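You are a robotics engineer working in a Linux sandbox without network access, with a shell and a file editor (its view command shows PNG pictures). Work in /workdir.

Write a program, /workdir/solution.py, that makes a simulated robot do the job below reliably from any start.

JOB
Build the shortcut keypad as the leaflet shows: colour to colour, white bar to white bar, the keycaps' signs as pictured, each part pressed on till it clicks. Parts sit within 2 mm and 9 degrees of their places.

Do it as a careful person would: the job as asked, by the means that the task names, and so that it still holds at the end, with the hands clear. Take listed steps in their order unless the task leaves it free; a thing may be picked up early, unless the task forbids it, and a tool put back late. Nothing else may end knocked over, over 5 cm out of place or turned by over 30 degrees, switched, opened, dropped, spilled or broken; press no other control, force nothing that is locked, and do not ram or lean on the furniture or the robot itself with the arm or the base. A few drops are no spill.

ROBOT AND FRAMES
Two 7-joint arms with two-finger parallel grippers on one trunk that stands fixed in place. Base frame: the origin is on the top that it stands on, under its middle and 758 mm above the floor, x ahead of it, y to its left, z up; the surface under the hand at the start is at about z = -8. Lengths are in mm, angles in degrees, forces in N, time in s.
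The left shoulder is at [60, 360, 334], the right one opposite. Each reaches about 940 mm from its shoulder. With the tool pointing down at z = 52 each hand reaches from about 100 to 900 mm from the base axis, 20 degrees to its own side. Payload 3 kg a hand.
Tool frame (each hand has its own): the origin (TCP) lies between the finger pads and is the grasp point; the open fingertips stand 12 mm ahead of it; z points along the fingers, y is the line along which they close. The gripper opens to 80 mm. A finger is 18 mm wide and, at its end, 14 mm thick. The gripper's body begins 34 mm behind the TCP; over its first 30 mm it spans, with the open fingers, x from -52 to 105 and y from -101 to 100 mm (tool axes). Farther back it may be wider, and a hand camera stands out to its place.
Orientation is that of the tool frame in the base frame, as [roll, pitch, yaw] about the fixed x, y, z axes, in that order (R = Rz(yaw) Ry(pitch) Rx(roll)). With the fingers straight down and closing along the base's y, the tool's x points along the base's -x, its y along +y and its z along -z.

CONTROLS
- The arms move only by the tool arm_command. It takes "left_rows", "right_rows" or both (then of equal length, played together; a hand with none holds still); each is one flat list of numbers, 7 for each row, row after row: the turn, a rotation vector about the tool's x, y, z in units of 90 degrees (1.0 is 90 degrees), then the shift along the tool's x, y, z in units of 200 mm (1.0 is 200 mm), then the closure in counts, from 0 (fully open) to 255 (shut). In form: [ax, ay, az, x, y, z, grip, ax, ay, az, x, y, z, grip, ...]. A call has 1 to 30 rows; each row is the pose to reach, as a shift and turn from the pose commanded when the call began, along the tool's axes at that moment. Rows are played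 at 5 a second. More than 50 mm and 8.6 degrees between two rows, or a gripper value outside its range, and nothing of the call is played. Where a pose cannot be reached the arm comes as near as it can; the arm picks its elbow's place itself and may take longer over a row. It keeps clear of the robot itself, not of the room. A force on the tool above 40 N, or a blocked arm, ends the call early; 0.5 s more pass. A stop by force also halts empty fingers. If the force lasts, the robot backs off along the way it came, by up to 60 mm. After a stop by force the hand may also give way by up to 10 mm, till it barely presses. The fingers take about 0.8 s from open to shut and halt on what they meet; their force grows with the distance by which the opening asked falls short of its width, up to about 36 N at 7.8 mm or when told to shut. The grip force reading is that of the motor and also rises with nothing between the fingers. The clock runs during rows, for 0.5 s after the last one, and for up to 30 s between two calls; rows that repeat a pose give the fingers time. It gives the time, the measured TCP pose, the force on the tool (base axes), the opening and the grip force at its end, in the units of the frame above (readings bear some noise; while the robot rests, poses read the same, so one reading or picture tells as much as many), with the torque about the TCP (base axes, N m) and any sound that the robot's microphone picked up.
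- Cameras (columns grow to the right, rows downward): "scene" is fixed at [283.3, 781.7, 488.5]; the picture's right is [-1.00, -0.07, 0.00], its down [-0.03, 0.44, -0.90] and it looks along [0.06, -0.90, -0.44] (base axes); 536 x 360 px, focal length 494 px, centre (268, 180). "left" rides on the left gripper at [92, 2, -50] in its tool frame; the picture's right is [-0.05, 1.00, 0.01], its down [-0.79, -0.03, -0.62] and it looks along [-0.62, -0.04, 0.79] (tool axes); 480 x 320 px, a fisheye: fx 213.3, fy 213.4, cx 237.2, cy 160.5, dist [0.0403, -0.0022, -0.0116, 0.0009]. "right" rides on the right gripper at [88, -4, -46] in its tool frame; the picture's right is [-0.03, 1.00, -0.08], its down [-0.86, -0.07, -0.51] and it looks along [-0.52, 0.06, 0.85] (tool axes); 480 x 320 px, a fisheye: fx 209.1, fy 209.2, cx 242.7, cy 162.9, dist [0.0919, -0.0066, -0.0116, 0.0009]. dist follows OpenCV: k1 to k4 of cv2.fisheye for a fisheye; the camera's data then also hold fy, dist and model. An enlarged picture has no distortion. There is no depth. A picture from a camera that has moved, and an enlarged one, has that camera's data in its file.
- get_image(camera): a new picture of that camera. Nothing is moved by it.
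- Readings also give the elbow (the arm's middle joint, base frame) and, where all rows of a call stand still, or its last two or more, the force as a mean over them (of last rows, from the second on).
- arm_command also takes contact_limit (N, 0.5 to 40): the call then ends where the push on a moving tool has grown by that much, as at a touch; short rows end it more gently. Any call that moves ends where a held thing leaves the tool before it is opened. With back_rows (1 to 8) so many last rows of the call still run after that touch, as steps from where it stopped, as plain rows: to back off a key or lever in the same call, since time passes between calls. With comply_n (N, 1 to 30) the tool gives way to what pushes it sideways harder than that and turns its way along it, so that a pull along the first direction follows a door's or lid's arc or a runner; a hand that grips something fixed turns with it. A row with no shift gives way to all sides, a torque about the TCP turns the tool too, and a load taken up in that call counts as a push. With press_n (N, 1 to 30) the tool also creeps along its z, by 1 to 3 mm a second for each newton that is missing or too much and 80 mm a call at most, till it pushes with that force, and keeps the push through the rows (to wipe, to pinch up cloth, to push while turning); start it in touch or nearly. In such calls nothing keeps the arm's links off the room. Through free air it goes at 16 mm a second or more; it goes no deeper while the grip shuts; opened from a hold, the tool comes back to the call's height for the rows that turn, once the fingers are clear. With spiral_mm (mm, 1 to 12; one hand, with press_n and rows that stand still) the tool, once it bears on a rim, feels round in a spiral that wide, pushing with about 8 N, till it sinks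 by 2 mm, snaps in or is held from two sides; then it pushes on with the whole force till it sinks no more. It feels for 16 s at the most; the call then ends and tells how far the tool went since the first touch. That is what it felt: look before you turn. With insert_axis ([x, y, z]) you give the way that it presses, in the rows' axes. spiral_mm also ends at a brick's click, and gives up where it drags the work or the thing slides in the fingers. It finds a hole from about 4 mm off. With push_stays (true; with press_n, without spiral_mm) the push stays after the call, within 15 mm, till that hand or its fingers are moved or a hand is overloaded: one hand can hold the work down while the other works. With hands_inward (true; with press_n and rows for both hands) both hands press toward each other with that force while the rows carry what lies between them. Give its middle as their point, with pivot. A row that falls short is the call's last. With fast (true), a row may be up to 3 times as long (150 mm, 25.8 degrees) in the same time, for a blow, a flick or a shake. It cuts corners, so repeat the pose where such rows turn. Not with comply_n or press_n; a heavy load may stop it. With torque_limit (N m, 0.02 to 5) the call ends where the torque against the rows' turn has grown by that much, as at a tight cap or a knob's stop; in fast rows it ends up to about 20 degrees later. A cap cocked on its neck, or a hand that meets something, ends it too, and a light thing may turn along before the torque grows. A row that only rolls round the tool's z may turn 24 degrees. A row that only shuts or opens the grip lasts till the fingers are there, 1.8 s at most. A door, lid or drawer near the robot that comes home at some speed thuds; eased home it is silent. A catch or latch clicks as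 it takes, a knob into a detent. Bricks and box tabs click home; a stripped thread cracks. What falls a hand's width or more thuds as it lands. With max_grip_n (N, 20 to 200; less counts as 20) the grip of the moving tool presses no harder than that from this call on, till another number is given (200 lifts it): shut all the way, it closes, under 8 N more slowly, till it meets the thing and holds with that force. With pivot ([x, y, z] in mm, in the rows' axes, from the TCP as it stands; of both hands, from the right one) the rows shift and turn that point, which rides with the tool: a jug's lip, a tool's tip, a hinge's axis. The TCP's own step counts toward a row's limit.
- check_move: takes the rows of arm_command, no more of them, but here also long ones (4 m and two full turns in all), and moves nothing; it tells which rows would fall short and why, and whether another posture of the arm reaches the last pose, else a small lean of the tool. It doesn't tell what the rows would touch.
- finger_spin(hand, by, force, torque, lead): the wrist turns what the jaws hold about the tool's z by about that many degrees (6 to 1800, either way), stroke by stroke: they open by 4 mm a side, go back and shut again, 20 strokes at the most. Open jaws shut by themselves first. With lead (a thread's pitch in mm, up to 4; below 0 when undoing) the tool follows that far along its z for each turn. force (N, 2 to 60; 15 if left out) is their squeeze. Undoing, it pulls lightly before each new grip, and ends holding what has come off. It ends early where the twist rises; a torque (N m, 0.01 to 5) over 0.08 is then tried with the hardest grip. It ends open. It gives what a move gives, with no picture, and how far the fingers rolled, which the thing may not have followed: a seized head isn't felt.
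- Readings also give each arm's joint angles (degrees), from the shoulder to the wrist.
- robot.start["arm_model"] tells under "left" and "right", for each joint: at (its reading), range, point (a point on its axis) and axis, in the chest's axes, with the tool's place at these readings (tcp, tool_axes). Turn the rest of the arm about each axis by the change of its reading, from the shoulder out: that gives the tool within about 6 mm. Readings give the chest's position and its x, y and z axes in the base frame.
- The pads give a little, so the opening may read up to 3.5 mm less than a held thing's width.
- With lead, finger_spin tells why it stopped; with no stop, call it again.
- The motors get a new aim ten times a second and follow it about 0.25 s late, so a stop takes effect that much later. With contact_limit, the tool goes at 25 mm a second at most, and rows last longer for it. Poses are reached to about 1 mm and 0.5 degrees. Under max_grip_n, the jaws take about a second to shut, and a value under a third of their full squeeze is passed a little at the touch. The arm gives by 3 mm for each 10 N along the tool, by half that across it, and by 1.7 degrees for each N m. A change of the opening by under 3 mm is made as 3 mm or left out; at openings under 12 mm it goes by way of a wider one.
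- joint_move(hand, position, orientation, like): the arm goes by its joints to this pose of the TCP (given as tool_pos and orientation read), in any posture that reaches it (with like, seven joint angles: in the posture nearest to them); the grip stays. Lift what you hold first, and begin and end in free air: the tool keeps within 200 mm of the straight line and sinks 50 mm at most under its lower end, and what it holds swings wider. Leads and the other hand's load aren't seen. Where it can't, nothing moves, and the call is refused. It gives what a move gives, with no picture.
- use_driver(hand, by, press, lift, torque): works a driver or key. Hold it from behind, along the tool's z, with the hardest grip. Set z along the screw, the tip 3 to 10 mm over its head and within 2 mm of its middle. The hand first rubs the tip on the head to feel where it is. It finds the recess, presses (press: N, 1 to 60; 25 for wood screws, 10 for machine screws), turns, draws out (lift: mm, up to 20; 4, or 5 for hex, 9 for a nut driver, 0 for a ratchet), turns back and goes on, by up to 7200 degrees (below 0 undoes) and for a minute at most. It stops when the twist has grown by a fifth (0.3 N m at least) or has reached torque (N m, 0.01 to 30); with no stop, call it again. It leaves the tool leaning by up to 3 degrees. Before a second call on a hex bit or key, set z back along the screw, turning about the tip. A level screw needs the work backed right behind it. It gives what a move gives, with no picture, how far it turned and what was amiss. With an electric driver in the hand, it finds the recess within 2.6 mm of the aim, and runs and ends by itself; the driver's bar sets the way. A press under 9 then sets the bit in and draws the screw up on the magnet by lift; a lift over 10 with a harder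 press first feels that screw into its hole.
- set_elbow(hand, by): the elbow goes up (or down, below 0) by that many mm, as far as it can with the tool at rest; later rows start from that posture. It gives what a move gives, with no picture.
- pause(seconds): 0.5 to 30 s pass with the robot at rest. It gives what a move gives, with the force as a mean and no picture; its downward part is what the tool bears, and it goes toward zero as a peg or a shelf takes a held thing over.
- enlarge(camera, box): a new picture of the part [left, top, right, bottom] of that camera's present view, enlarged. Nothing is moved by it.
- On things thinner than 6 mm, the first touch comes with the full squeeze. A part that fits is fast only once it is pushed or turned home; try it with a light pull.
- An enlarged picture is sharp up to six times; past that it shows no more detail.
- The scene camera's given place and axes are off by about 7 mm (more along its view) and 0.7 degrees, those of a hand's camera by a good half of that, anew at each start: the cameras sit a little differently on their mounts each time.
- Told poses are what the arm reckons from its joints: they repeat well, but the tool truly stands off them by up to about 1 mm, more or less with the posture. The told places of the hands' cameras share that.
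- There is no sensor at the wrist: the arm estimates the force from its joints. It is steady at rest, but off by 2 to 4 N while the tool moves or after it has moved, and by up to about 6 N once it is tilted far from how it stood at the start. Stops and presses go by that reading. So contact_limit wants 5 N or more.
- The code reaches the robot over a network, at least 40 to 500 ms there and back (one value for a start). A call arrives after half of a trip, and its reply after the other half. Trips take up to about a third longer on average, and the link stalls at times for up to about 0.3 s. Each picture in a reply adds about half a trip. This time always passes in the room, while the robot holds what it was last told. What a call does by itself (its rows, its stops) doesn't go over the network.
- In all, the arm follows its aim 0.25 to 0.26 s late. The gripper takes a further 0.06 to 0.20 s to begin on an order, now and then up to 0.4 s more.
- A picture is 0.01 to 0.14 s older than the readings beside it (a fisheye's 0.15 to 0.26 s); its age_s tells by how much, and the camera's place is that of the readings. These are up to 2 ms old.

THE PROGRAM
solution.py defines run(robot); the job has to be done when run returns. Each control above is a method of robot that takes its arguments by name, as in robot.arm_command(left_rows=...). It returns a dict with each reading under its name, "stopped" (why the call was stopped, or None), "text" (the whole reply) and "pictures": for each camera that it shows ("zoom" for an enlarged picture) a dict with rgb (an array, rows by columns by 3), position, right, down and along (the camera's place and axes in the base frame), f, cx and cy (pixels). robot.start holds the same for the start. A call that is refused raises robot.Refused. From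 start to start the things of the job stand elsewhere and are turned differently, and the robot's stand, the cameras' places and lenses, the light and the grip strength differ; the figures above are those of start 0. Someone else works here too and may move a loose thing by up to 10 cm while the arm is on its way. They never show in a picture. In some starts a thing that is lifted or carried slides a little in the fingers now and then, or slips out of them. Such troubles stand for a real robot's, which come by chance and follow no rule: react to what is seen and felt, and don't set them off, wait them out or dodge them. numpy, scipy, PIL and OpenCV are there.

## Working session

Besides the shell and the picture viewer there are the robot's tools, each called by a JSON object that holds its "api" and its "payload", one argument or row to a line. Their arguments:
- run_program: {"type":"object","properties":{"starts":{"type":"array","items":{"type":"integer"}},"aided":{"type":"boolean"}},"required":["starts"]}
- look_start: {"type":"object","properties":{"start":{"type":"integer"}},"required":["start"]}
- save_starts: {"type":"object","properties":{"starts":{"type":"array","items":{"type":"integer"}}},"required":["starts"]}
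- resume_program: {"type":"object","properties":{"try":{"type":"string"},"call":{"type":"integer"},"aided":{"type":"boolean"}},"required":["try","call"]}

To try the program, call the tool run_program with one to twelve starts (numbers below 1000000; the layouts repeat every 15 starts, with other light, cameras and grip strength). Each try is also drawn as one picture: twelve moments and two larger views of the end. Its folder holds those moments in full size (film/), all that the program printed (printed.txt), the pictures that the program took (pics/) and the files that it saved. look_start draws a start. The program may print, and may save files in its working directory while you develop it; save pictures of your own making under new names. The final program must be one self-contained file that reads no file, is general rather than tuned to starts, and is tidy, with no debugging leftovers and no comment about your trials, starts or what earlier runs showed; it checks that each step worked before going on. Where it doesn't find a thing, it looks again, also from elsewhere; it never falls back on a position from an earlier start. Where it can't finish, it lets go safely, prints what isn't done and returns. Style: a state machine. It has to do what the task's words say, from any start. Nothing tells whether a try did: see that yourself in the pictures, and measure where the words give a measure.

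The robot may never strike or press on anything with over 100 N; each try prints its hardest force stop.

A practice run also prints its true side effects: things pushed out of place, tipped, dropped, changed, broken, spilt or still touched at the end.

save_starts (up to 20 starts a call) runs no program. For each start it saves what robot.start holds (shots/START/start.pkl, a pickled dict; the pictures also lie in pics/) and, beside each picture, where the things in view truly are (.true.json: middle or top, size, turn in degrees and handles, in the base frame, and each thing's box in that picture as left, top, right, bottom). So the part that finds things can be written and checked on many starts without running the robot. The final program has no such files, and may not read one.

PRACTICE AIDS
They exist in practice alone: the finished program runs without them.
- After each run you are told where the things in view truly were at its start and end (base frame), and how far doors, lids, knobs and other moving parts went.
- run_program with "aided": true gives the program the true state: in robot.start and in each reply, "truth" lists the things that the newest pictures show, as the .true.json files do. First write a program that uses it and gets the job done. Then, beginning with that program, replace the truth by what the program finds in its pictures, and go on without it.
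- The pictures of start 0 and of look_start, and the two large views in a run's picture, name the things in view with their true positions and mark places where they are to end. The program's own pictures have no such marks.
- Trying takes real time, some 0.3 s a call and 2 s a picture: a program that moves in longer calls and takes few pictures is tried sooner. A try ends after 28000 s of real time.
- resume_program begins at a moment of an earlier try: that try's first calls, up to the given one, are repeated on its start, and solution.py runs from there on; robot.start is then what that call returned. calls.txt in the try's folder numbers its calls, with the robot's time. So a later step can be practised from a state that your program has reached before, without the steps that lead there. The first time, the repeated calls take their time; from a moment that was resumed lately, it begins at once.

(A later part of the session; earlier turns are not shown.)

```bash
cd /workdir && head -c 29000 src/i_job.py
```

```text
# ---------------------------------------------------------------- the state machine

PATIENCE = 40
NUDGES = (0, 0, 0.7, -0.7, 0)
ROUNDED = 0.4  # by so much its rounded edges make a held keycap seem farther from the camera
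SLIDES = (0, 0, 35, -35)
STANDPOINTS = ((0, 0, 0), (20, -130, 0), (20, 130, 0), (-90, 0, 0), (100, 0, 0))
TOUCH = 8


class Job:
    """Each state is a method that checks its own work and gives the next state; a Trouble leads to recover."""

    def __init__(self, robot):
        self.robot = robot
        self.arms = [Arm(robot, side) for side in ("left", "right")]
        self.bench = Bench()
        self.planner = Planner(self.bench, self.arms)
        self.plan = self.held = self.gripped = None
        self.attempt = []
        self.mapped = False
        self.rounds = self.looks = self.probes = self.pushes = self.surveys = self.slides = 0

    def run(self):
        state = self.park
        while state:
            try:
                state = state()
            except (Trouble, self.robot.Refused) as trouble:
                print(f"Setback in {state.__name__}: {trouble}")
                self.rounds += 1
                state = None if state == self.finish else self.recover if self.rounds <= PATIENCE else self.finish
        missing = [part.name for part in self.bench.parts if not part.seated]
        print("Not fitted: " + ", ".join(missing) if missing else "The keypad is built.")

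    # Helpers

    def route(self, goal):
        """A way to the goal with the fingers, and what they hold, above all the parts."""
        below = apply(self.held, self.plan.part.shape.corners)[:, 2].max() if self.arm.holding else FINGERTIP
        return self.planner.route(self.arm, goal, 450 if self.arm.pose[2, 3] > 600 else self.bench.level + HEADROOM + below)

    def relax(self, place=None):
        """Eases the arm, on the spot or on the way to a place, as far as the hand has room to sway."""
        arm, room, start = self.arm, self.planner.hand_room, self.arm.pose
        floor = min(lowest(start) - 4, self.bench.level + HEADROOM + 16 * (place is None))
        enough = min(room(arm, start), 30) - 4
        arm.relax(start[:3, 3] if place is None else place, lambda tool: lowest(tool) > floor and room(arm, tool) > enough)

    def travel(self, stations, slack):
        """Goes by these stations, if there are any, and eases the arm; tells whether it got there."""
        if stations:
            with suppress(Jam):
                self.arm.go(*stations, slack=slack)
                self.relax()
                return True
        return False

    def move(self, goal):
        if not self.travel(self.route(goal), 4):
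            self.loosen(0.6)
            if not self.travel(self.route(goal), 4):
                raise Trouble("no way leads there")

    def view_from(self, goals):
        """Travels to the first of these high poses that is free and in reach; tells whether it got there."""
        routes = (self.route(goal) for goal in goals if self.planner.hand_room(self.arm, goal) > 20 and self.arm.reaches(goal))
        return self.travel(next(filter(None, routes), None), 45)

    def loosen(self, bearable=1.3):
        """If the arm is more cramped than that, takes the hand to where it can be eased; by the joints, if rows stall."""
        arm, start = self.arm, self.arm.pose
        places = [np.r_[arm.handy(place), max(start[2, 3], self.bench.level + 95) + higher]
                  for higher in (0, 100, -40) for place in (start[:3, 3], self.bench.hub())]
        if arm.cramp > bearable and not self.view_from(frame(place - start[:3, 3]) @ start for place in places):
            for place in places:
                if arm.cramp > bearable:
                    self.relax(place)

    def use(self, arm):
        """Makes this arm the working one and parks the other, its shoulder's narrow side toward a case that lies near."""
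        other, case = self.planner.other(arm), self.bench.case
        other.park(35 * (case.found and other.radius(self.bench.centre(case)) < 300))
        self.arm = arm

    def overlook(self, target, distance, heading, tilt):
        """Takes the camera to look at the target from high up, as nearly so as the arm can."""
        choices = itertools.product((0, 25, -25), (0, 50, 100), (0, 12), (0, 60, -80))
        goals = [self.arm.aimed(target + (ahead, 0, 0), distance + farther, heading + turn, tilt + lean)
                 for turn, ahead, lean, farther in choices]
        for bearable in (1.3, 0):
            self.loosen(bearable)
            if not self.arm.holding:
                self.arm.opening = 80
            if self.view_from(goals):
                return
        raise Trouble("no view from above is in reach")

    def withdraw(self):
        """Takes the hand high over the work, or as near to that as is handy."""
        self.overlook(np.r_[self.arm.handy(self.bench.hub()), self.bench.level], 380, 0, 28)

    def close_up(self, part, margin):
        return self.arm.look(around(self.bench.centre(part), norm(part.extent) / 2 + margin))

    def spot_case(self, tops):
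        """Checks the likeliest places for the case in enlarged pictures."""
        bench = self.bench
        for _, guess in sorted((case for top in tops for case in top.cases()), key=lambda case: -case[0])[:5]:
            view = self.arm.look(around(guess[:3, 3], 85))
            pose, agreement = bench.find_case(view, guess, 22, range(-27, 28, 3))
            if agreement > SURE:
                bench.place_case(upright(view.on_level(view.project(pose[:3, 3]), bench.level), yaw_of(pose)))
                return True
        return False

    def spot_parts(self, wanted, overview):
        """Checks the likeliest places for these parts in enlarged pictures; gives (part, merit, pose)."""
        bench, views, sightings = self.bench, [], []
        top, strays = TopView(overview, bench.level + 12), len(wanted) < 4
        taken = [overview.on_level(overview.project(bench.centre(part)), bench.level + 12)
                 for part in bench.parts if part.found and not part.seated]
        for part in wanted:
            spots = [(score - bench.doubt(part, pose[:3, 3]), pose[:3, 3]) for score, pose in top.parts(part)
                     if all(norm(pose[:3, 3] - other) > 10 for other in taken)]
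            for score, spot in sorted(spots, key=lambda spot: -spot[0])[:4 if part.colour and not strays else 8]:
                view = next((v for v in views if v.shows(v.project(around(spot, part.extent[0]))).all()), None)
                if view is None:
                    view = self.arm.look(around(spot + np.clip(top.places.mean((0, 1)) - spot, -35, 35), 80))
                    views.append(view)
                guess = frame((*spot[:2], bench.floors()[0]))
                pose, agreement = bench.find_loose(view, part, guess, part.extent[0] / 2 + 2, strays)
                merit = agreement + (score - bench.doubt(part, spot)) / 2
                if merit > SURE:
                    sightings.append((part, merit, pose))
                if strays and part.colour and min(merit, agreement) > CLEAR:
                    break
        return sightings

    def track_held(self):
        """Measures how the part sits in the fingers; unless it has slid, the grip's height counts too."""
        bench, part = self.bench, self.plan.part
        view = self.close_up(part, 6)
        pose, agreement = bench.find_held(view, part, self.held)
        if agreement < SURE * (0.7 if alike(pose, view.tool @ self.held, 1.2, 3) else 1):
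            raise Trouble(f"the {part.name} is not seen in the fingers")
        sunk = (view.tool @ self.gripped - pose)[2, 3]
        part.pose = bench.levelled(view, part, pose, 0.6 * sunk * (abs(sunk) < 1))
        self.held = inv(view.tool) @ part.pose
        if not alike(self.held, inv(self.plan.grasp), 7, 20) or tilt_of(self.goal() @ DOWN) > 2 * LEAN:
            raise Trouble(f"the {part.name} has slid too far")

    def case_view(self):
        """A picture of the part and of the case's marks near its seat."""
        bench, part = self.bench, self.plan.part
        marks = bench.case.shape.table[:, :3]
        marks = bench.points(bench.case.pose, marks[norm(marks - part.seat, axis=1) < (85 if part.round else 60)])
        return self.arm.look(np.vstack([marks, around(bench.centre(part), 20)]))

    def goal(self):
        """The tool's pose once the held part is where the plan wants it."""
        plan = self.plan
        return (spun(self.bench.seat(plan.part), plan.yaw) if plan.rest is None else plan.rest) @ inv(self.held)

    def plan_slide(self, shift):
        """Plans to slide the case by this much, if that is worth while and can be done; tells whether so."""
        if self.slides < len(SLIDES) and norm(shift) > 8:
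            plan = self.planner.sliding(self.arm, shift)
            if plan.cost < 10:
                self.plan = plan
                return True
        return False

    def let_go(self):
        part = self.plan.part
        part.pose, self.gripped = self.arm.pose @ self.held, None
        self.arm.ease()
        self.arm.open(self.planner.finger_room(part, part.pose, inv(self.held))[0])
        self.lift()

    def lift(self):
        """Rises clear of the parts, and out of a steep lean, in which the wrist is near its end."""
        pose, z = self.arm.pose, self.bench.level + HEADROOM + FINGERTIP + 8
        if pose[2, 3] < z and tilt_of(pose @ DOWN) > 2 * LEAN:
            pose = tool_pose(pose[:3, 3], yaw_of(pose @ DOWN))
        self.arm.go(at_height(pose, max(pose[2, 3], z)), step=12, slack=10)

    # States

    def park(self):
        for arm in self.arms[::-1]:
            arm.park()
        return self.choose

    def choose(self):
        """Picks the next thing to do."""
        bench = self.bench
        part = next((part for part in bench.parts if not part.seated), None)
        self.rounds += 1
        if part is None or self.rounds > PATIENCE:
            return self.finish
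        if not bench.case.found:
            return self.scout if bench.case.pose is None else self.find_case
        if not self.mapped:
            return self.map_room
        if not self.arm.mount.calibrated:
            return self.calibrate
        if not bench.touched:
            return self.touch
        fallen = bench.on_desk(part, part.pose)
        if not fallen and self.plan_slide(self.planner.off_feet()):
            return self.slide_case
        if not part.found:
            return self.survey
        self.plan = self.planner.best(part, self.arm)
        if fallen and self.plan_slide(self.planner.off_part(self.plan)):
            return self.slide_case
        if self.plan.cost > UNSAFE:
            bench.give_up_place(part)
            self.planner.mishaps, self.mapped = [], self.rounds < PATIENCE / 2
            raise Trouble(f"there is no safe way to take the {part.name}")
        return self.approach if self.plan.arm is self.arm else self.change_arm

    def scout(self):
        """Looks over the whole desk for the case and the cluster of parts, and picks the arm for them."""
        bench = self.bench
        for side, x, y in ((0, 290, 80), (1, 290, -80), (0, 380, 200), (1, 380, -200)):
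            self.use(self.arms[side])
            self.arm.go(self.arm.aimed(np.array([x, y, 0]), 540, 0, 32))
            self.arm.relax(self.arm.pose[:3, 3])
            tops = [TopView(self.arm.look(disc(230, bench.level, x, across)), bench.level) for across in (-330, 0, 330)]
            if not self.spot_case(tops):
                continue
            spots = []
            for part in bench.parts[1:7]:
                seen = [spot for top in tops for spot in top.parts(part) if not alike(spot[1], bench.case.pose, 75, 180)]
                spots += sorted(seen, key=lambda spot: -spot[0])[:5]
            cluster = densest(spots, bench.centre(bench.case))
            for part in bench.parts:
                part.pose, part.expected = frame(cluster), cluster
            work = np.vstack([disc(100, 0, *cluster[:2])] + [bench.seat(part)[:3, 3] for part in bench.parts])
            self.use(min(self.arms, key=lambda arm: max(map(strain, arm.radius(work))) - arm.radius(work).min() / 1000))
            return self.choose
        print("The case was not found.")
        return self.finish

    def map_room(self):
        """Finds the tall things that the hand has to keep off."""
        bench, views = self.bench, []
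        target = bench.hub() + (120, -30, 0)
        for offset in ((30, 70, 0), (80, 0, 0), (30, -70, 0), (-10, 10, 0)):
            self.overlook(target + offset, 470, 0, 12)
            views.append(self.arm.look(oblong(440, 620, bench.level, target[0] + 60, target[1])))
        points = stereo_points(views)
        points = points[(points[:, 2] > bench.level + 34) & np.all([arm.radius(points) > 150 for arm in self.arms], 0)]
        points = points[cKDTree(points).query_ball_point(points, 8, return_length=True) >= 4]
        bench.room, self.mapped = np.unique(np.rint(points / 8), axis=0) * 8, True
        return self.choose

    def find_case(self):
        """Looks for the case around its last place."""
        bench = self.bench
        self.surveys += 1
        centre = bench.centre(bench.case)
        self.overlook((centre + bench.hub()) / 2, 400, (0, 35, -35)[self.surveys % 3], 26)
        if not self.spot_case([TopView(self.arm.look(around(centre, 220)), bench.level)]):
            raise Trouble("the case is not in view")
        return self.carry if self.arm.holding else self.choose

    def calibrate(self):
        """Views the case from all round, which shows how the camera truly sits and how large the kit is."""
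        arm, bench, sightings = self.arm, self.bench, []
        easy = bearing(bench.case.pose[:2, 3] - arm.shoulder) + arm.easy_heading
        arm.opening = 80
        for turn, tilt, distance in ((-120, 0, 250), (-70, 0, 150), (-20, 25, 270), (25, 15, 160), (75, 0, 150), (120, 0, 220)):
            if not self.view_from(arm.aimed(bench.case.pose[:3, 3], away, easy + turn, lean)
                                  for away, lean in ((distance, tilt), (150, 0), (250, 0), (330, 15))):
                continue
            view = arm.look(bench.points(bench.case.pose, 1.2 * MARKS))
            pose, agreement = bench.find_case(view, bench.case.pose, 15, (0, -2.5, 2.5))
            if agreement > SURE:
                sightings.append((view, bench.seen(view, pose)))
                bench.place_case(pose)
        bench.case.found = False
        if len(sightings) < 4:
            raise Trouble("the case was seen from too few sides")
        bench.calibrate(arm.mount, sightings)
        return self.choose

    def touch(self):
        """Feels the height of the case's top, which the pictures don't tell well."""
        arm, bench = self.arm, self.bench
        spots = bench.points(bench.case.pose, [(x, -18, CASE_TOP[0, 2]) for x in (-15, 15, 45)]) + (0, 0, FINGERTIP)
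        goal = min((tool_pose(spot, heading) for spot in spots for heading in range(0, 360, 30)),
                   key=lambda tool: self.planner.reach_cost(arm, tool))
        self.attempt = [Mishap(arm, goal, 40, 6)]
        arm.open(0)
        self.move(raised(goal, 10))
        for _ in range(12):
            before = arm.pose[2, 3]
            arm.rise(-2, step=0.4)
            if arm.force[2] > arm.unloaded[2] + 3 and arm.pose[2, 3] > before - 0.7:
                bench.correct_height(arm.mount, arm.pose[2, 3] - goal[2, 3])
                bench.touched = True
                self.lift()
                return self.choose
        bench.case.found = False
        raise Trouble("the case's top was not felt")

    def slide_case(self):
        """Draws the case a little way over the desk; if something is in the way, aslant the next time."""
        arm, bench, plan = self.arm, self.bench, self.plan
        shift = apply(upright((0, 0, 1), SLIDES[self.slides]), (plan.rest - bench.seat(plan.part))[:3, 3])
        self.slides += 1
        arm.opening = opening = self.planner.finger_room(plan.part, bench.seat(plan.part), plan.grasp)[0]
        self.move(at_height(bench.seat(plan.part) @ plan.grasp, bench.level + HEADROOM + FINGERTIP))
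        goal = raised(bench.seat(plan.part) @ plan.grasp, -5 * (not plan.part.seated))
        if arm.rise(goal[2, 3] - arm.pose[2, 3], contact_limit=TOUCH):
            raise Trouble("the way down to the case is blocked")
        arm.open(0)
        start = arm.pose
        arm.play(arm.path(frame(shift) @ start, frame(shift) @ start, step=4), contact_limit=12)
        bench.place_case(frame((*(arm.pose - start)[:2, 3], 0)) @ bench.case.pose)
        bench.case.found = False
        arm.open(opening)
        self.lift()
        return self.choose

    def survey(self):
        """Looks from above for the parts whose places aren't known, from another side each time; at last for all anew."""
        bench, sightings = self.bench, []
        anew = self.surveys >= 6 or not len(self.planner.tray)
        lost = [part for part in bench.parts if not part.seated and (anew or not part.found)]
        bench.share_out(lost, sightings)
        for _ in range(3):
            wanted = [part for part in lost if not part.found]
            if not wanted or lost[0].found and not anew:
                break
            centre = np.r_[wanted[0].expected[:2], bench.level]
            aside = STANDPOINTS[self.surveys % len(STANDPOINTS) * (not anew)]
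            self.overlook(centre + aside, 380, (0, 35, -35)[self.surveys % 3], 28)
            overview = self.arm.look(disc(170 + 30 * (self.surveys % 4), bench.level, *centre[:2]))
            sightings += self.spot_parts(wanted, overview)
            bench.share_out(lost, sightings)
            self.surveys += 1
        if not len(self.planner.tray):
            if sum(part.found for part in bench.parts) < 10:
                bench.share_out(lost, [])
                raise Trouble("most parts are not in view")
            bench.find_board(overview)
            self.planner.lay_out_tray()
        return self.choose

    def change_arm(self):
        self.withdraw()
        self.use(self.plan.arm)
        self.withdraw()
        return self.choose

    def approach(self):
        """Measures the part from above and again from right over it."""
        arm, bench, part, grasp = self.arm, self.bench, self.plan.part, self.plan.grasp
        self.held, self.probes, self.pushes = inv(grasp), 0, 0
        looks, self.looks = self.looks + 1, 0
        self.attempt = [Mishap(arm, part.pose @ grasp, 6, 6), Mishap(arm, part.pose @ grasp, 180, 1)]
        arm.opening, planned = self.planner.finger_room(part, part.pose, grasp)[0], part.pose
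        for far in (True, False):
            self.loosen(1.3 if far else 3)
            goal = at_height(part.pose @ grasp, bench.level + HEADROOM + FINGERTIP)
            if not far:
                self.move(goal)
            elif not self.view_from(raised(goal, 50) @ frame((-ahead, 0, 0)) for ahead in (50, 25, 0)):
                self.move(goal)
            view = self.close_up(part, 22 if far else 4)
            pose, agreement = bench.find_again(view, part, 18 if far else 3)
            confirmed = alike(pose, planned, 5, 12) and (tilt_of(pose) > TIPPED) == part.tipped
            if agreement < (SURE if confirmed or looks < 3 else CLEAR):
                bench.give_up_place(part)
                raise Trouble(f"the {part.name} is not where it was")
            part.pose, part.expected = pose, pose[:3, 3]
            if not confirmed:
                self.looks = looks
                return self.choose
        if alike(pose, bench.seat(part), 15, 180):
            bench.track_case(self.case_view(), 10)
        return self.grip if bench.stand_off(view, part, pose) is None else self.check

    def grip(self):
        arm, part, grasp = self.arm, self.plan.part, self.plan.grasp
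        goal, opening = part.pose @ grasp, arm.opening
        if not self.route(self.goal()):
            self.attempt = [Mishap(arm, self.goal(), 6, 6), Mishap(arm, goal, 6, 2)]
            raise Trouble(f"the {part.name} can't be carried there with this grasp")
        self.attempt = [Mishap(arm, goal, 6, 3), Mishap(arm, self.goal(), 20, 1.5)]
        arm.centre(goal, 0.6)
        arm.rise(goal[2, 3] - arm.pose[2, 3], contact_limit=TOUCH)
        if arm.pose[2, 3] > goal[2, 3] + 1.5:
            self.attempt = [Mishap(either, spun(goal, turn), 26, 8) for either in self.arms for turn in (0, 180)]
            raise Trouble(f"the way down to the {part.name} is blocked")
        arm.grip(self.planner.width(part, grasp))
        if part.tipped and not arm.holding:
            arm.grip(part.extent.min())
        if not arm.holding:
            arm.open(opening)
            if part.tipped:
                self.bench.give_up_place(part)
            raise Trouble(f"the fingers missed the {part.name}")
        self.held = self.gripped = inv(arm.pose) @ part.pose
        self.lift()
        return self.carry if self.plan.rest is None else self.set_down

    def carry(self):
        """Takes the part high over its seat and makes sure of it and of the case."""
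        arm, part = self.arm, self.plan.part
        self.move(raised(self.goal(), HEADROOM - part.seat[2]))
        if not arm.holding:
            raise Trouble(f"the {part.name} has left the fingers")
        part.pose = arm.pose @ self.held
        self.bench.track_case(self.case_view(), 6)
        self.track_held()
        return self.align

    def align(self):
        """Lines the part up just over its seat; after a miss, a little nearer or farther, which pictures tell least."""
        arm, part = self.arm, self.plan.part
        for _ in range(3):
            goal = raised(self.goal(), part.travel + 1.6)
            arm.go(at_height(goal, max(arm.pose[2, 3], goal[2, 3])), goal, step=10)
            if arm.force[2] > TOUCH - 1.5:
                raise Trouble(f"the {part.name} touches too early")
            part.pose = arm.pose @ self.held
            self.bench.track_case(self.case_view(), 3)
            self.track_held()
            if alike(raised(self.goal(), part.travel + 1.6), arm.pose, 1.5, 2):
                aim = frame((self.goal() @ self.held - part.pose)[:3, 3]) @ arm.pose
                arm.centre(aim @ frame((NUDGES[self.probes] - ROUNDED * (part.kind == "keycap"), 0, 0)), 0.25)
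                return self.insert
        raise Trouble(f"the {part.name} does not stay in line")

    def insert(self):
        """Lowers the part lightly into its seat, giving way to the bevels; the last try feels round for the way in."""
        arm, part = self.arm, self.plan.part
        entered, arm.clicked = self.goal()[2, 3] + part.entry, False
        self.probes += 1
        last = self.probes == len(NUDGES)
        arm.rise(entered - 1.2 - arm.pose[2, 3])
        for _ in range(4):
            if arm.pose[2, 3] > entered:
                arm.rise(-np.clip((arm.unloaded[2] + TOUCH - arm.force[2]) / STIFFNESS, 0, 0.6), arm.give)
        if last and arm.pose[2, 3] > entered:
            arm.feel()
        if arm.clicked or arm.pose[2, 3] <= entered:
            return self.press
        arm.ease()
        arm.rise(2)
        if last or not arm.holding:
            raise Trouble(f"the {part.name} does not go in")
        return self.align

    def press(self):
        """Presses a keycap or a knob home. A part that sinks into the case is only let down onto its catch,
        to be pushed from above: in the grip, its click could jolt the hand or dash the fingers on the case."""
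        arm, part = self.arm, self.plan.part
        if part.round:
            arm.opening = 0
        arm.press(24 if part.seat[2] > 0 else arm.unloaded[2] + 5.5, self.goal()[2, 3] - 1.2)
        self.let_go()
        return self.check

    def check(self):
        """Sees whether the part sits; with no click heard, that takes a push and a plain sight of it."""
        bench, part = self.bench, self.plan.part
        part.pose, part.expected = bench.seat(part), bench.seat(part)[:3, 3]
        bench.track_case(self.case_view(), 8)
        view = self.close_up(part, 7)
        fits = [bench.settle(view, part, raised(bench.seat(part), height), (2, 2, 2, 0.1, 0.1, 3), (0.7, 0.5, 0.4, 0.4))
                for height in np.arange(0, part.travel, 0.8)]
        pose, agreement = max(fits, key=lambda fit: fit[1])
        height = bench.stand_off(view, part, pose)
        if agreement < 0.9 * SURE or height is None:
            raise Trouble(f"the {part.name} is not seen on its seat")
        part.pose = raised(bench.seat(part), height)
        if height > (0.9 if self.arm.clicked else 0.5 if self.pushes and agreement > 1.2 * SURE else -9):
            return self.push
        part.seated, part.pose = True, bench.seat(part)
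        self.rounds = self.surveys = 0
        self.planner.mishaps, self.attempt, bench.decoys = [], [], []
        return self.choose

    def push(self):
        """Presses on the part's top with the shut fingers, with the other tip each time."""
        arm, bench, part = self.arm, self.bench, self.plan.part
        self.pushes += 1
        if self.pushes > 3:
            raise Trouble(f"the {part.name} does not click")
        top = bench.points(at_height(bench.seat(part), part.pose[2, 3]), (0, 0, part.shape.table[:, 2].max()))
        tips = apply(arm.pose, [(np.clip(-40 * arm.pose[2, 0], -7.5, 7.5), side * (-1) ** self.pushes, FINGERTIP) for side in (4, -4)])
        goal = min((frame(top - tip) @ arm.pose for tip in tips), key=lambda tool: max(self.planner.reach_cost(arm, tool), 3))
        arm.opening = 0
        arm.go(arm.pose, raised(goal, 8))
        arm.open(0)
        arm.clicked = False
        arm.rise(-10)
        arm.press(35, arm.pose[2, 3] - part.travel)
        self.lift()
        arm.open(30)
        return self.check

    def set_down(self):
        """Leaves the held part at the plan's resting place; if it touches early there and elsewhere, it has slid."""
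        arm, goal = self.arm, self.goal()
        self.probes += 1 + (tilt_of(self.plan.rest) > TIPPED)
        self.attempt = [Mishap(arm, goal, 20, 4)]
        self.move(raised(goal, 16))
        arm.rise(-16.3, contact_limit=TOUCH)
        if arm.pose[2, 3] > goal[2, 3] + 2.4 * self.probes:
            raise Trouble(f"something lies under the {self.plan.part.name}")
        self.let_go()
        return self.choose

    def recover(self):
        """Gets the hand clear and empty."""
        arm, plan = self.arm, self.plan
        if self.bench.case.pose is None:
            return self.park
        self.planner.mishaps, self.attempt = self.planner.mishaps + self.attempt, []
        with suppress(Trouble):
            self.lift()
        if arm.holding:
            if not self.bench.case.found and self.rounds < PATIENCE / 2:
                return self.find_case
            self.plan = self.planner.resting(arm, plan.part, inv(self.held), self.planner.free_spots(plan.part))
            return self.set_down
        if self.gripped is not None:
            plan.part.expected, plan.part.found = arm.pose[:3, 3], False
            self.gripped, self.slides = None, 0
        return self.choose

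    def finish(self):
        """Lets go of anything held and takes the hand well clear."""
        arm = self.arm
        if arm.holding:
            arm.rise(self.bench.level - 20 - arm.pose[2, 3], contact_limit=TOUCH)
            arm.open(arm.gap + 8)
        arm.rise(max(self.bench.level + 110 - arm.pose[2, 3], 0), step=20)
        if self.bench.case.pose is not None:
            self.withdraw()


def run(robot):
    Job(robot).run()
```

```bash
cd /workdir && tail -c +29001 src/i_job.py
```

```text
(no output)
```

```bash
cd /workdir && for f in x6 x7 x11; do echo "## $f"; cat $f.py; done; cat sub.py; for d in runs/04[89]* runs/05* runs/065*; do n=$(grep -c "left the tool" $d/log.txt); if [ "$n" != 0 ]; then echo "$d $n $(tail -2 $d/printed.txt | head -1 | cut -c1-50)"; fi; done
```

```text
## x6
PATIENCE=22
_D=dict(done=set(),rng=None)
@_wrap(Job,'carry')
def _(old,self):
    b,arm,part=self.bench,self.arm,self.plan.part; i=b.parts.index(part)
    if _D['rng'] is None: _D['rng']=np.random.default_rng(int(abs(b.case.pose[0,3])*100))
    rng=_D['rng']
    if i in _D['done'] or rng.random()>(.3 if i<7 else .45): _D['done'].add(i); return old(self)
    _D['done'].add(i)
    place=arm.pose[:3,3]+rng.uniform(0.1,1)*(self.goal()-arm.pose)[:3,3]
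    goal=tool_pose((*place[:2],b.level+62),yaw_of(arm.pose@DOWN),rng.uniform(25,62))
    if not self.route(goal): return old(self)
    self.move(goal); arm.open(arm.gap+12); arm.play([arm.pose]*3); arm.go(tool_pose(goal[:3,3],yaw_of(goal@DOWN)),slack=20)
    _G['brief'].append('DROP '+part.name)
    raise Trouble('dropped '+part.name)
@_wrap(Job,'finish')
def _(old,self):
    part=next((p for p in self.bench.parts if not p.seated),None)
    if part is None or self.arm.holding: return old(self)
    print('GAVE UP',part.name); self.rounds=self.surveys=0; self.planner.mishaps=[]
    for p in self.bench.parts:
        if p is part or part.kind=='switch' and p.colour==part.colour: p.seated=True; p.found=False
    return self.choose
_old_getattr=_Spy.__getattr__
def _ga(s,n):
    f=_old_getattr(s,n)
    def g(**k):
        r=f(**k)
        if r.get('truth'): _D['truth']=r['truth']
        return r
    return g
_Spy.__getattr__=_ga
_rec0=_rec
def _rec(self,view,thing,guess,r,what):
    _rec0(self,view,thing,guess,r,what)
    c=[t for t in _D.get('truth',[]) if t['name'].replace('key switch','switch').replace('volume ','')==thing.name]
    if c:
        m=self.points(r[0],thing.middle); t=min(c,key=lambda t:norm(m-t['centre'])); _p('      TRUTH tilt',t['tilt'],'err',(m-t['centre']).round(1))
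## x7
PATIENCE=22
_D=dict(done=set(),rng=None)
@_wrap(Job,'carry')
def _(old,self):
    b,arm,part=self.bench,self.arm,self.plan.part; i=b.parts.index(part)
    if _D['rng'] is None: _D['rng']=np.random.default_rng(int(abs(b.case.pose[0,3])*100))
    rng=_D['rng']
    if i in _D['done'] or rng.random()>(1.1 if i==0 else .3 if i<7 else .25): _D['done'].add(i); return old(self)
    _D['done'].add(i)
    place=arm.pose[:3,3]+rng.uniform(0.1,1)*(self.goal()-arm.pose)[:3,3]
    goal=tool_pose((*place[:2],b.level+62),yaw_of(arm.pose@DOWN),rng.uniform(25,62))
    if not self.route(goal): return old(self)
    self.move(goal); arm.open(arm.gap+12); arm.play([arm.pose]*3); arm.go(tool_pose(goal[:3,3],yaw_of(goal@DOWN)),slack=20)
    _G['brief'].append('DROP '+part.name)
    raise Trouble('dropped '+part.name)
@_wrap(Job,'finish')
def _(old,self):
    part=next((p for p in self.bench.parts if not p.seated),None)
    if part is None or self.arm.holding: return old(self)
    print('GAVE UP',part.name); self.rounds=self.surveys=0; self.planner.mishaps=[]
    for p in self.bench.parts:
        if p is part or part.kind=='switch' and p.colour==part.colour: p.seated=True; p.found=False
    return self.choose
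_old_getattr=_Spy.__getattr__
def _ga(s,n):
    f=_old_getattr(s,n)
    def g(**k):
        r=f(**k)
        if r.get('truth'): _D['truth']=r['truth']
        return r
    return g
_Spy.__getattr__=_ga
_rec0=_rec
def _rec(self,view,thing,guess,r,what):
    _rec0(self,view,thing,guess,r,what)
    c=[t for t in _D.get('truth',[]) if t['name'].replace('key switch','switch').replace('volume ','')==thing.name]
    if c:
        m=self.points(r[0],thing.middle); t=min(c,key=lambda t:norm(m-t['centre'])); _p('      TRUTH tilt',t['tilt'],'err',(m-t['centre']).round(1))
## x11
PATIENCE=22
_D=dict(done=set(),rng=None)
@_wrap(Job,'carry')
def _(old,self):
    b,arm,part=self.bench,self.arm,self.plan.part; i=b.parts.index(part)
    if _D['rng'] is None: _D['rng']=np.random.default_rng(int(abs(b.case.pose[0,3])*100))
    rng=_D['rng']
    if i in _D['done'] or rng.random()>(.15 if i==0 else .3): _D['done'].add(i); return old(self)
    _D['done'].add(i)
    thing,top=(b.case,CASE_TOP) if rng.random()<.7 else (b.board,BOARD_TOP)
    line=np.linspace(arm.pose[:3,3],self.goal()[:3,3],200); loc=apply(inv(thing.pose),line)[:,:2]/b.size
    d=norm(loc-np.clip(loc,top.min(0)[:2],top.max(0)[:2]),axis=1); place=line[np.argmin(abs(d-rng.uniform(4,20)))]
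    goal=tool_pose((*place[:2],b.level+45),yaw_of(arm.pose@DOWN),rng.uniform(0,15))
    if not self.route(goal): return old(self)
    self.move(goal); arm.open(arm.gap+12); arm.play([arm.pose]*3); arm.go(tool_pose(goal[:3,3],yaw_of(goal@DOWN)),slack=20)
    _G['brief'].append('DROP '+part.name)
    raise Trouble('dropped '+part.name)
@_wrap(Job,'finish')
def _(old,self):
    part=next((p for p in self.bench.parts if not p.seated),None)
    if part is None or self.arm.holding: return old(self)
    print('GAVE UP',part.name); self.rounds=self.surveys=0; self.planner.mishaps=[]
    for p in self.bench.parts:
        if p is part or part.kind=='switch' and p.colour==part.colour: p.seated=True; p.found=False
    return self.choose
_old_getattr=_Spy.__getattr__
def _ga(s,n):
    f=_old_getattr(s,n)
    def g(**k):
        r=f(**k)
        if r.get('truth'): _D['truth']=r['truth']
        return r
    return g
_Spy.__getattr__=_ga
_rec0=_rec
def _rec(self,view,thing,guess,r,what):
    _rec0(self,view,thing,guess,r,what)
    c=[t for t in _D.get('truth',[]) if t['name'].replace('key switch','switch').replace('volume ','')==thing.name]
    if c:
        m=self.points(r[0],thing.middle); t=min(c,key=lambda t:norm(m-t['centre'])); _p('      TRUTH tilt',t['tilt'],'err',(m-t['centre']).round(1))
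def sub(f,a,b):
    s=open(f).read(); assert s.count(a)==1,(f,a,s.count(a)); open(f,'w').write(s.replace(a,b))
def between(f,a,b,new):
    s=open(f).read(); assert s.count(a)==1,(f,a,s.count(a)); i=s.index(a); j=s.index(b,i+1) if b else len(s); open(f,'w').write(s[:i]+new+s[j:])
runs/048_start121 2 [869] The keypad is built.
runs/049_start137 3 [630] The keypad is built.
runs/050_start149 2 [799] The keypad is built.
runs/050_start153 2 [932] The keypad is built.
runs/052_start156 2 [363] Not fitted: purple switch, orange switch, bl
runs/052_start157 1 [707] The keypad is built.
runs/052_start160 2 [411] Not fitted: blue switch, yellow keycap, gree
runs/052_start161 2 [720] The keypad is built.
runs/053_start156 2 [700] The keypad is built.
runs/053_start165 2 [243] Not fitted: red switch, purple switch, orang
runs/056_start156 1 [1270] The keypad is built.
runs/056_start160 1 [900] The keypad is built.
runs/059_start172 1 [700] The keypad is built.
runs/059_start173 2 [616] Not fitted: knob, knob
runs/059_start183 2 [343] Not fitted: yellow switch, green switch, red
runs/065_start190 1 [738] The keypad is built.
runs/065_start196 1 [417] Not fitted: yellow switch, green switch, red
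```

```bash
cd /workdir && for d in runs/04[89]* runs/05* runs/065*; do grep -n "left the tool" $d/log.txt | while IFS=: read n rest; do st=$(head -$n $d/log.txt | grep "^==" | tail -1 | cut -c1-70); echo "${d#runs/} | $st |$(echo $rest | sed -e 's/: the held.*//' -e 's/stopped//' | cut -c1-110)"; done; done
```

```text
048_start121 | == carry call 819 t=1107 real=1087 right knob |#821 14r [352.6, -301.4, 55.0] F [-1.5, -1.3, 0.4] gap 15.3 [' in row 7 (right hand)
048_start121 | == carry call 819 t=1107 real=1087 right knob |!! Setback in carry:  in row 7 (right hand)
049_start137 | == carry call 389 t=447 real=479 left red keycap |#391 9r [334.0, 92.6, 50.3] F [-1.7, 0.0, 0.7] gap 18.4 [' in row 8 (left hand)
049_start137 | == carry call 389 t=447 real=479 left red keycap |!! Setback in carry:  in row 8 (left hand)
049_start137 | == grip call 404 t=463 real=494 left red keycap |#407 2r [350.4, 97.4, 28.8] F [0.4, 0.1, 0.3] gap 16.0 [' in row 2 (left hand)
050_start149 | == carry call 130 t=168 real=166 left yellow switch |#132 26r [189.7, 90.9, 59.7] F [0.9, -0.8, -0.6] gap 10.6 [' in row 24 (left hand)
050_start149 | == carry call 130 t=168 real=166 left yellow switch |!! Setback in carry:  in row 24 (left hand)
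050_start153 | == carry call 480 t=781 real=637 right blue switch |#482 22r [315.5, -297.0, 57.6] F [2.2, -0.5, -1.0] gap 11.7 [' in row 11 (right hand)
050_start153 | == carry call 480 t=781 real=637 right blue switch |!! Setback in carry:  in row 11 (right hand)
052_start156 | == carry call 249 t=342 real=340 left purple switch |#251 24r [244.9, 65.4, 58.2] F [0.3, 1.3, 0.1] gap 11.6 [' in row 16 (left hand)
052_start156 | == carry call 249 t=342 real=340 left purple switch |!! Setback in carry:  in row 16 (left hand)
052_start157 | == press call 564 t=699 real=679 left blue keycap |#567 4r {'contact_limit': 12.5} [276.1, 146.2, 35.7] F [-0.2, -2.0, 2.2] gap 17.0 [' in row 3 (left hand)
052_start160 | == carry call 339 t=502 real=468 left blue switch |#341 28r [196.6, 41.2, 58.0] F [1.2, -0.1, 1.2] gap 12.2 [' in row 22 (left hand)
052_start160 | == carry call 339 t=502 real=468 left blue switch |!! Setback in carry:  in row 22 (left hand)
052_start161 | == grip call 502 t=771 real=730 right purple keycap |#506 4r [352.9, -51.9, 55.2] F [1.0, -0.6, -1.5] gap 15.9 [' in row 4 (right hand)
052_start161 | == grip call 502 t=771 real=730 right purple keycap |!! Setback in grip:  in row 4 (right hand)
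053_start156 | == carry call 526 t=693 real=644 left blue keycap |#528 13r [314.2, 8.9, 54.6] F [-1.9, 2.0, 0.5] gap 11.6 [' in row 6 (left hand)
053_start156 | == carry call 526 t=693 real=644 left blue keycap |!! Setback in carry:  in row 6 (left hand)
053_start165 | == carry call 174 t=248 real=270 left green switch |#176 15r [251.3, 162.0, 54.5] F [0.6, -1.8, 0.1] gap 12.0 [' in row 15 (left hand)
053_start165 | == carry call 174 t=248 real=270 left green switch |!! Setback in carry:  in row 15 (left hand)
056_start156 | == grip call 662 t=1155 real=1193 left blue switch |#667 2r [268.1, -47.7, 9.5] F [-2.6, 1.3, -0.5] gap 13.8 [' in row 2 (left hand)
056_start160 | == grip call 535 t=826 real=708 right green keycap |#538 2r [237.2, 46.8, 7.1] F [0.3, -0.3, 0.7] gap 16.2 [' in row 2 (right hand)
059_start172 | == insert call 410 t=522 real=623 left green keycap |#417 4r [259.4, 98.5, 42.8] F [-1.8, -0.8, 4.2] gap 14.5 [' in row 1 (left hand)
059_start173 | == carry call 550 t=785 real=874 left knob |#552 10r [368.9, 90.6, 56.2] F [1.0, -1.1, -0.2] gap 14.2 [' in row 6 (left hand)
059_start173 | == carry call 550 t=785 real=874 left knob |!! Setback in carry:  in row 6 (left hand)
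059_start183 | == find_case call 263 t=366 real=408 right yellow switch |#270 27r [316.7, -157.3, 182.7] F [1.5, -0.1, -1.5] gap 11.9 ['heard: thud', ' in row 9 (right hand)
059_start183 | == find_case call 263 t=366 real=408 right yellow switch |!! Setback in find_case:  in row 9 (right hand)
065_start190 | == insert call 480 t=574 real=760 left red keycap |#487 4r [194.8, 113.3, 39.3] F [-1.1, 1.4, -1.5] gap 18.7 [' in row 4 (left hand)
065_start196 | == carry call 131 t=176 real=213 right yellow switch |#134 joint_move [ 77 12 -29 162 37 10 -9] [130.1, -239.0, 629.1]  (right hand)
```

```bash
cd /workdir && cat src/f_arm.py
```

```text
# ---------------------------------------------------------------- arms

DOWN = np.diag([-1.0, 1.0, -1.0, 1.0])
FINGERTIP = 12.0
WRIST, WRIST_OFFSET = 207.0, 88.0
STIFFNESS = 3.3


def tool_pose(position, heading, tilt=0.0):
    """Fingers down, the camera looking toward heading; a tilt turns its look further down."""
    return upright(position, heading) @ frame(turn=(0, tilt, 0)) @ DOWN


class Trouble(Exception):
    """A step did not work out."""


class Jam(Trouble):
    """The robot has stopped an arm that came too near itself."""


class Linkage:
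    """An arm's joints: where they put the tool, and which postures leave it free to move on."""

    SPARE = np.array([30, 20, 30, 7, 30, 15, 25])

    def __init__(self, model, chest):
        self.axes, self.points, self.zero = np.array(model["axis"]), np.add(model["point"], chest), np.array(model["at"])
        self.low, self.high = np.transpose(model["range"])
        self.tool = frame(np.add(model["tcp"], chest))
        self.tool[:3, :3] = np.transpose(model["tool_axes"])

    def place(self, joints):
        pose = np.eye(4)
        for axis, point, angle in zip(self.axes, self.points, joints - self.zero):
            pose = pose @ frame(point, axis * angle) @ frame(-point)
        return pose @ self.tool

    def cramps(self, joints):
        """How near each joint is to its end and the forearm to the shoulder, how far the upper arm is wound round
        and leans aside, and how far the wrist is wound round and bent back."""
        nearness = np.maximum(1 - np.minimum(joints - self.low, self.high - joints) / self.SPARE, 0)
        folded = np.clip((joints[2:5] - (0, 162, 0)) / (30, 10, -30), 0, 1).prod()
        return np.r_[3 * nearness ** 2, 2 * folded, joints[2] / 70, joints[1] * np.sin(np.radians(joints[2])) / 20,
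                     max(abs(joints[4]) - 100, 0) / 25, min(joints[5], 0) / 8]

    def eased(self, tool, seed, pull):
        """The easiest posture for this pose of the tool; the stronger the pull, the nearer it stays to the seed."""
        def misfit(joints):
            error = inv(tool) @ self.place(joints)
            return np.r_[error[:3, 3] / 2, turn_of(error), self.cramps(joints), pull * (joints - seed)]

        return least_squares(misfit, seed, max_nfev=30).x

    def easier(self, joints, tool, free):
        """A clearly easier posture for this pose, if there is one on whose way the tool sways only where it is free."""
        cramp = norm(self.cramps(joints))
        if cramp < 0.6:
            return None
        outward = self.axes[0, 2] * bearing(tool[:3, 3] - self.points[0])
        postures = [self.eased(tool, np.r_[outward, 10, 0, 150, side, 30, joints[6]], 0) for side in (-30, 30)]
        postures += [self.eased(tool, joints, pull) for pull in (0.004, 0.012, 0.03, 0.06)]
        postures = [posture for posture in postures if norm(self.cramps(posture)) < cramp - 0.3]
        postures.sort(key=lambda posture: norm(self.cramps(posture)) + norm(posture - joints) / 500)
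        return next((posture for posture in postures if all(free(self.place(way)) for way in np.linspace(joints, posture, 9))), None)


class Arm:
    def __init__(self, robot, side):
        self.robot, self.side = robot, side
        self.reading = robot.start
        self.linkage = Linkage(robot.start["arm_model"][side], robot.start["chest position"])
        self.root = self.linkage.points[0]
        self.shoulder = self.root[:2]
        self.wrist_sense = np.sign(self.linkage.axes[6, 2])
        self.easy_heading = (self.linkage.low[6] + self.linkage.high[6]) / 2 * self.wrist_sense
        self.lens = robot.start["pictures"][side]
        self.mount = Mount(inv(self.pose) @ camera_pose(self.lens))
        self.opening, self.unloaded = self.gap, self.force
        self.clicked = self.holding = False

    @property
    def pose(self):
        pose = frame(self.reading[self.side + "_tool_pos"])
        pose[:3, :3] = Rotation.from_euler("xyz", self.reading[self.side + "_orientation"], degrees=True).as_matrix()
        return pose

    @property
    def gap(self):
        return self.reading[self.side + "_finger_gap"]

    @property
    def joints(self):
        return np.array(self.reading[self.side + "_joint angles"], float)

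    @property
    def cramp(self):
        return norm(self.linkage.cramps(self.joints))

    @property
    def force(self):
        return np.array(self.reading[self.side + "_wrist_force"])

    @property
    def give(self):
        """The step aside that takes off a push from the side."""
        push = (self.force - self.unloaded)[:2]
        return 0.13 * max(norm(push) - 0.7, 0) * unit(push)

    def radius(self, point):
        return norm(point[..., :2] - self.shoulder, axis=-1)

    def handy(self, point):
        """The nearest place (x, y) over which the hand can rise and turn freely."""
        return self.shoulder + unit(point[:2] - self.shoulder) * np.clip(self.radius(point), 350, 600)

    def slack(self, tool):
        """By how much (mm) this pose lies within reach, neither too near the shoulder nor too far from it."""
        x, y, z = apply(inv(tool), self.root) + (0, 0, WRIST)
        return min(norm((x, y, z * (2.2 if z < 0 else 1.5))) - 280, 660 - np.hypot(np.hypot(x, y) - WRIST_OFFSET, z))

    def forearm_room(self, tool, other):
        """How far the forearm's bulge beside the wrist stays from the other arm's shoulder; for want of room,
        the robot would swing the elbow out."""
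        wrist = apply(tool, (0, 0, -WRIST))
        bulge = apply(upright(wrist, bearing(wrist[:2] - self.shoulder)), (-WRIST_OFFSET, 80 * np.sign(other.shoulder[1]), 0))
        x, y, z = apply(inv(upright(other.root, other.joints[0] * other.linkage.axes[0, 2])), bulge)
        return norm((x, max(abs(y) - 70, 0), z)) - 105

    def twist(self, pose):
        """How far the wrist is turned from the middle of its range at this pose."""
        return wrap(yaw_of(pose @ DOWN) - bearing(pose[:2, 3] - self.shoulder) - self.easy_heading)

    def path(self, *stations, step=35.0, turn=8.0):
        """Poses from here through the stations, within the wrist's range and clear of the arm's own foot."""
        twist = self.joints[6] * self.wrist_sense - self.easy_heading
        ends, poses = [], []
        for pose in (self.pose,) + stations:
            change = wrap(self.twist(pose) - twist)
            twist = self.twist(pose) if ends and abs(change) > 20 else twist + change
            heading = bearing(pose[:2, 3] - self.shoulder) + self.easy_heading + twist
            ends.append(np.r_[pose[:3, 3], heading, turn_of(upright((0, 0, 0), -heading) @ pose @ DOWN)])
        for start, end in zip(ends, ends[1:]):
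            span = end - start
            count = int(max(norm(span[:3]) / step, norm(span[3:]) / turn)) + 1
            closest = min(self.radius(start), self.radius(end), 300)
            for now in start + np.outer(np.arange(1, count + 1) / count, span):
                now[:2] = self.shoulder + unit(now[:2] - self.shoulder) * max(self.radius(now), closest)
                poses.append(upright(now[:3], now[3]) @ frame(turn=now[4:]) @ DOWN)
        return poses

    def rows(self, poses):
        back, closure = inv(self.pose), round(255 * (1 - np.clip(self.opening, 0, 80) / 80))
        numbers, last = [], np.zeros(3)
        for step in back @ np.array(poses):
            turn = turn_of(step)
            last = min(turn, turn - 360 * unit(turn), key=lambda either: norm(either - last))
            numbers += [float(v) for v in (*last / 90, *step[:3, 3] / 200, closure)]
        return {self.side + "_rows": numbers}

    def note(self, reading):
        self.reading = reading
        self.clicked |= any(word in str(reading.get("heard")) for word in ("snap", "click"))
        self.holding &= self.gap > self.opening + 0.5 and "left the tool" not in str(reading["stopped"])

    def play(self, poses, **options):
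        """Plays the poses as rows; gives the reason if they were stopped."""
        for first in range(0, len(poses) - 1, 29):
            self.note(self.robot.arm_command(**self.rows(poses[first:first + 30]), **options))
            if self.reading["stopped"]:
                break
        return self.reading["stopped"]

    def reaches(self, *stations):
        """Whether the arm can pass through these poses from where it is."""
        poses = self.path(*stations)
        try:
            return "short" not in self.robot.check_move(**self.rows(poses[::-(len(poses) // 30 + 1)][::-1]))["text"]
        except self.robot.Refused:
            return False

    def go(self, *stations, step=35.0, slack=4):
        """Moves through free air by way of these poses and settles at the last, within slack mm and degrees."""
        goal = stations[-1]
        for way in (stations, (goal,)):
            stopped = self.play(self.path(*way, goal, step=step))
            if stopped:
                raise Jam(stopped) if "robot's body" in stopped else Trouble(stopped)
            if alike(self.pose, goal, slack, slack):
                self.unloaded = self.force
                return
            if not alike(self.pose, goal, 20, 10):
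                break
        raise Trouble("the arm fell short of its pose")

    def swing(self, goal, like):
        """Goes by the joints, to a posture like this one, if the robot finds a way."""
        angles = Rotation.from_matrix(goal[:3, :3]).as_euler("xyz", degrees=True)
        with suppress(self.robot.Refused):
            self.note(self.robot.joint_move(hand=self.side, position=goal[:3, 3].tolist(), orientation=angles.tolist(), like=like.tolist()))

    def relax(self, place, free=lambda tool: True):
        """Eases the posture, with the tool ending at this place, as rows wind the arm up and stall at the ends of its joints."""
        goal = frame(place - self.pose[:3, 3]) @ self.pose
        for _ in range(4):
            before = self.joints
            offset = self.pose @ inv(self.linkage.place(before))
            like = self.linkage.easier(before, inv(offset) @ goal, lambda tool: free(offset @ tool))
            if like is None:
                break
            self.swing(goal, like)
            if norm(self.joints - like) > norm(before - like) / 2:
                break

    def centre(self, goal, tolerance):
        """Brings the tool right over the goal by little hops, as the joints stick at small moves and then overshoot."""
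        for hop in range(8):
            error = np.r_[(self.pose - goal)[:2, 3], 0]
            if norm(error) < tolerance + 0.05 * hop:
                break
            over = frame(0.45 * error * (hop > 0)) @ at_height(goal, self.pose[2, 3])
            self.go(raised(over, 2), over)

    def rise(self, by, aside=(0, 0), step=None, **options):
        """Goes up (or down) in short rows; gives the reason of a stop."""
        end = frame((*aside, by)) @ self.pose
        return self.play(self.path(end, end, step=step or np.clip(abs(by) / 8, 1, 2.5)), **options)

    def feel(self):
        """Feels round for the way in, and pushes in lightly."""
        self.play([self.pose] * 6, press_n=12, spiral_mm=2, insert_axis=[float(v) for v in -self.pose[2, :3]])

    def press(self, force, lowest):
        """Pushes straight down, harder by steps, till something clicks or this force or height is reached; then eases off."""
        given = np.zeros(2)
        for _ in range(13):
            missing = force - self.force[2]
            if self.clicked or missing < 2 or self.pose[2, 3] < lowest:
                break
            given += self.give
            if self.rise(-np.clip(missing, 4, 7) / STIFFNESS, self.give):
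                break
        self.ease(-given)

    def ease(self, back=(0, 0)):
        """Takes the push off, with this step back from giving way."""
        for aside in (back, (0, 0), (0, 0)):
            if self.force[2] > self.unloaded[2] + 4.5:
                self.rise((self.force[2] - self.unloaded[2] - 1) / STIFFNESS, aside)

    def open(self, opening):
        self.opening, self.holding = opening, False
        self.play([self.pose] * 2)

    def grip(self, width):
        """Closes no further than a firm hold takes, so that nothing is squeezed out of the fingers."""
        self.open(0.79 * width)
        self.holding = self.opening + 0.8 < self.gap < width + 2

    def look(self, points):
        """An enlarged picture that shows these points."""
        local = apply(inv(self.pose @ self.mount.true), points)
        local[:, 2] = np.maximum(local[:, 2], 0.5 * norm(local[:, :2], axis=1))
        lens, size = self.lens, np.array(self.lens["rgb"].shape[1::-1])
        matrix = np.array([[lens["f"], 0, lens["cx"]], [0, lens["fy"], lens["cy"]], [0, 0, 1]])
        pixels = cv2.fisheye.projectPoints(local[None], np.zeros(3), np.zeros(3), matrix,
                                           np.array(lens["dist"], float))[0][0]
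        low = np.clip(pixels.min(0), 0, size - 40)
        high = np.clip(pixels.max(0), low + 40, size)
        reply = self.robot.enlarge(camera=self.side, box=[int(v) for v in (*low, *high)])
        return View(reply["pictures"]["zoom"], self.mount, self.gap)

    def aimed(self, target, distance, heading, tilt):
        """The tool pose at which the camera looks at the target from this distance."""
        camera = tool_pose((0, 0, 0), heading, tilt) @ self.mount.true
        return tool_pose(target - camera[:3, 3] - distance * camera[:3, 2], heading, tilt)

    def park(self, turn=0):
        """Goes high over the shoulder, with that turned inward by so much; by the joints, as rows would swing the elbow far out."""
        parked = tool_pose((self.shoulder[0] + 150, self.shoulder[1], 700), 0)
        if not alike(self.pose, parked, 60, 60):
            self.go(tool_pose((*self.handy(self.pose[:3, 3]), 520), yaw_of(self.pose @ DOWN)), slack=100)
            self.relax(self.pose[:3, 3])
        self.swing(parked, np.array([turn, -50, -turn / 4, 100, -turn / 4, 130, 0.7 * turn]))
        self.go(parked, slack=100)
```

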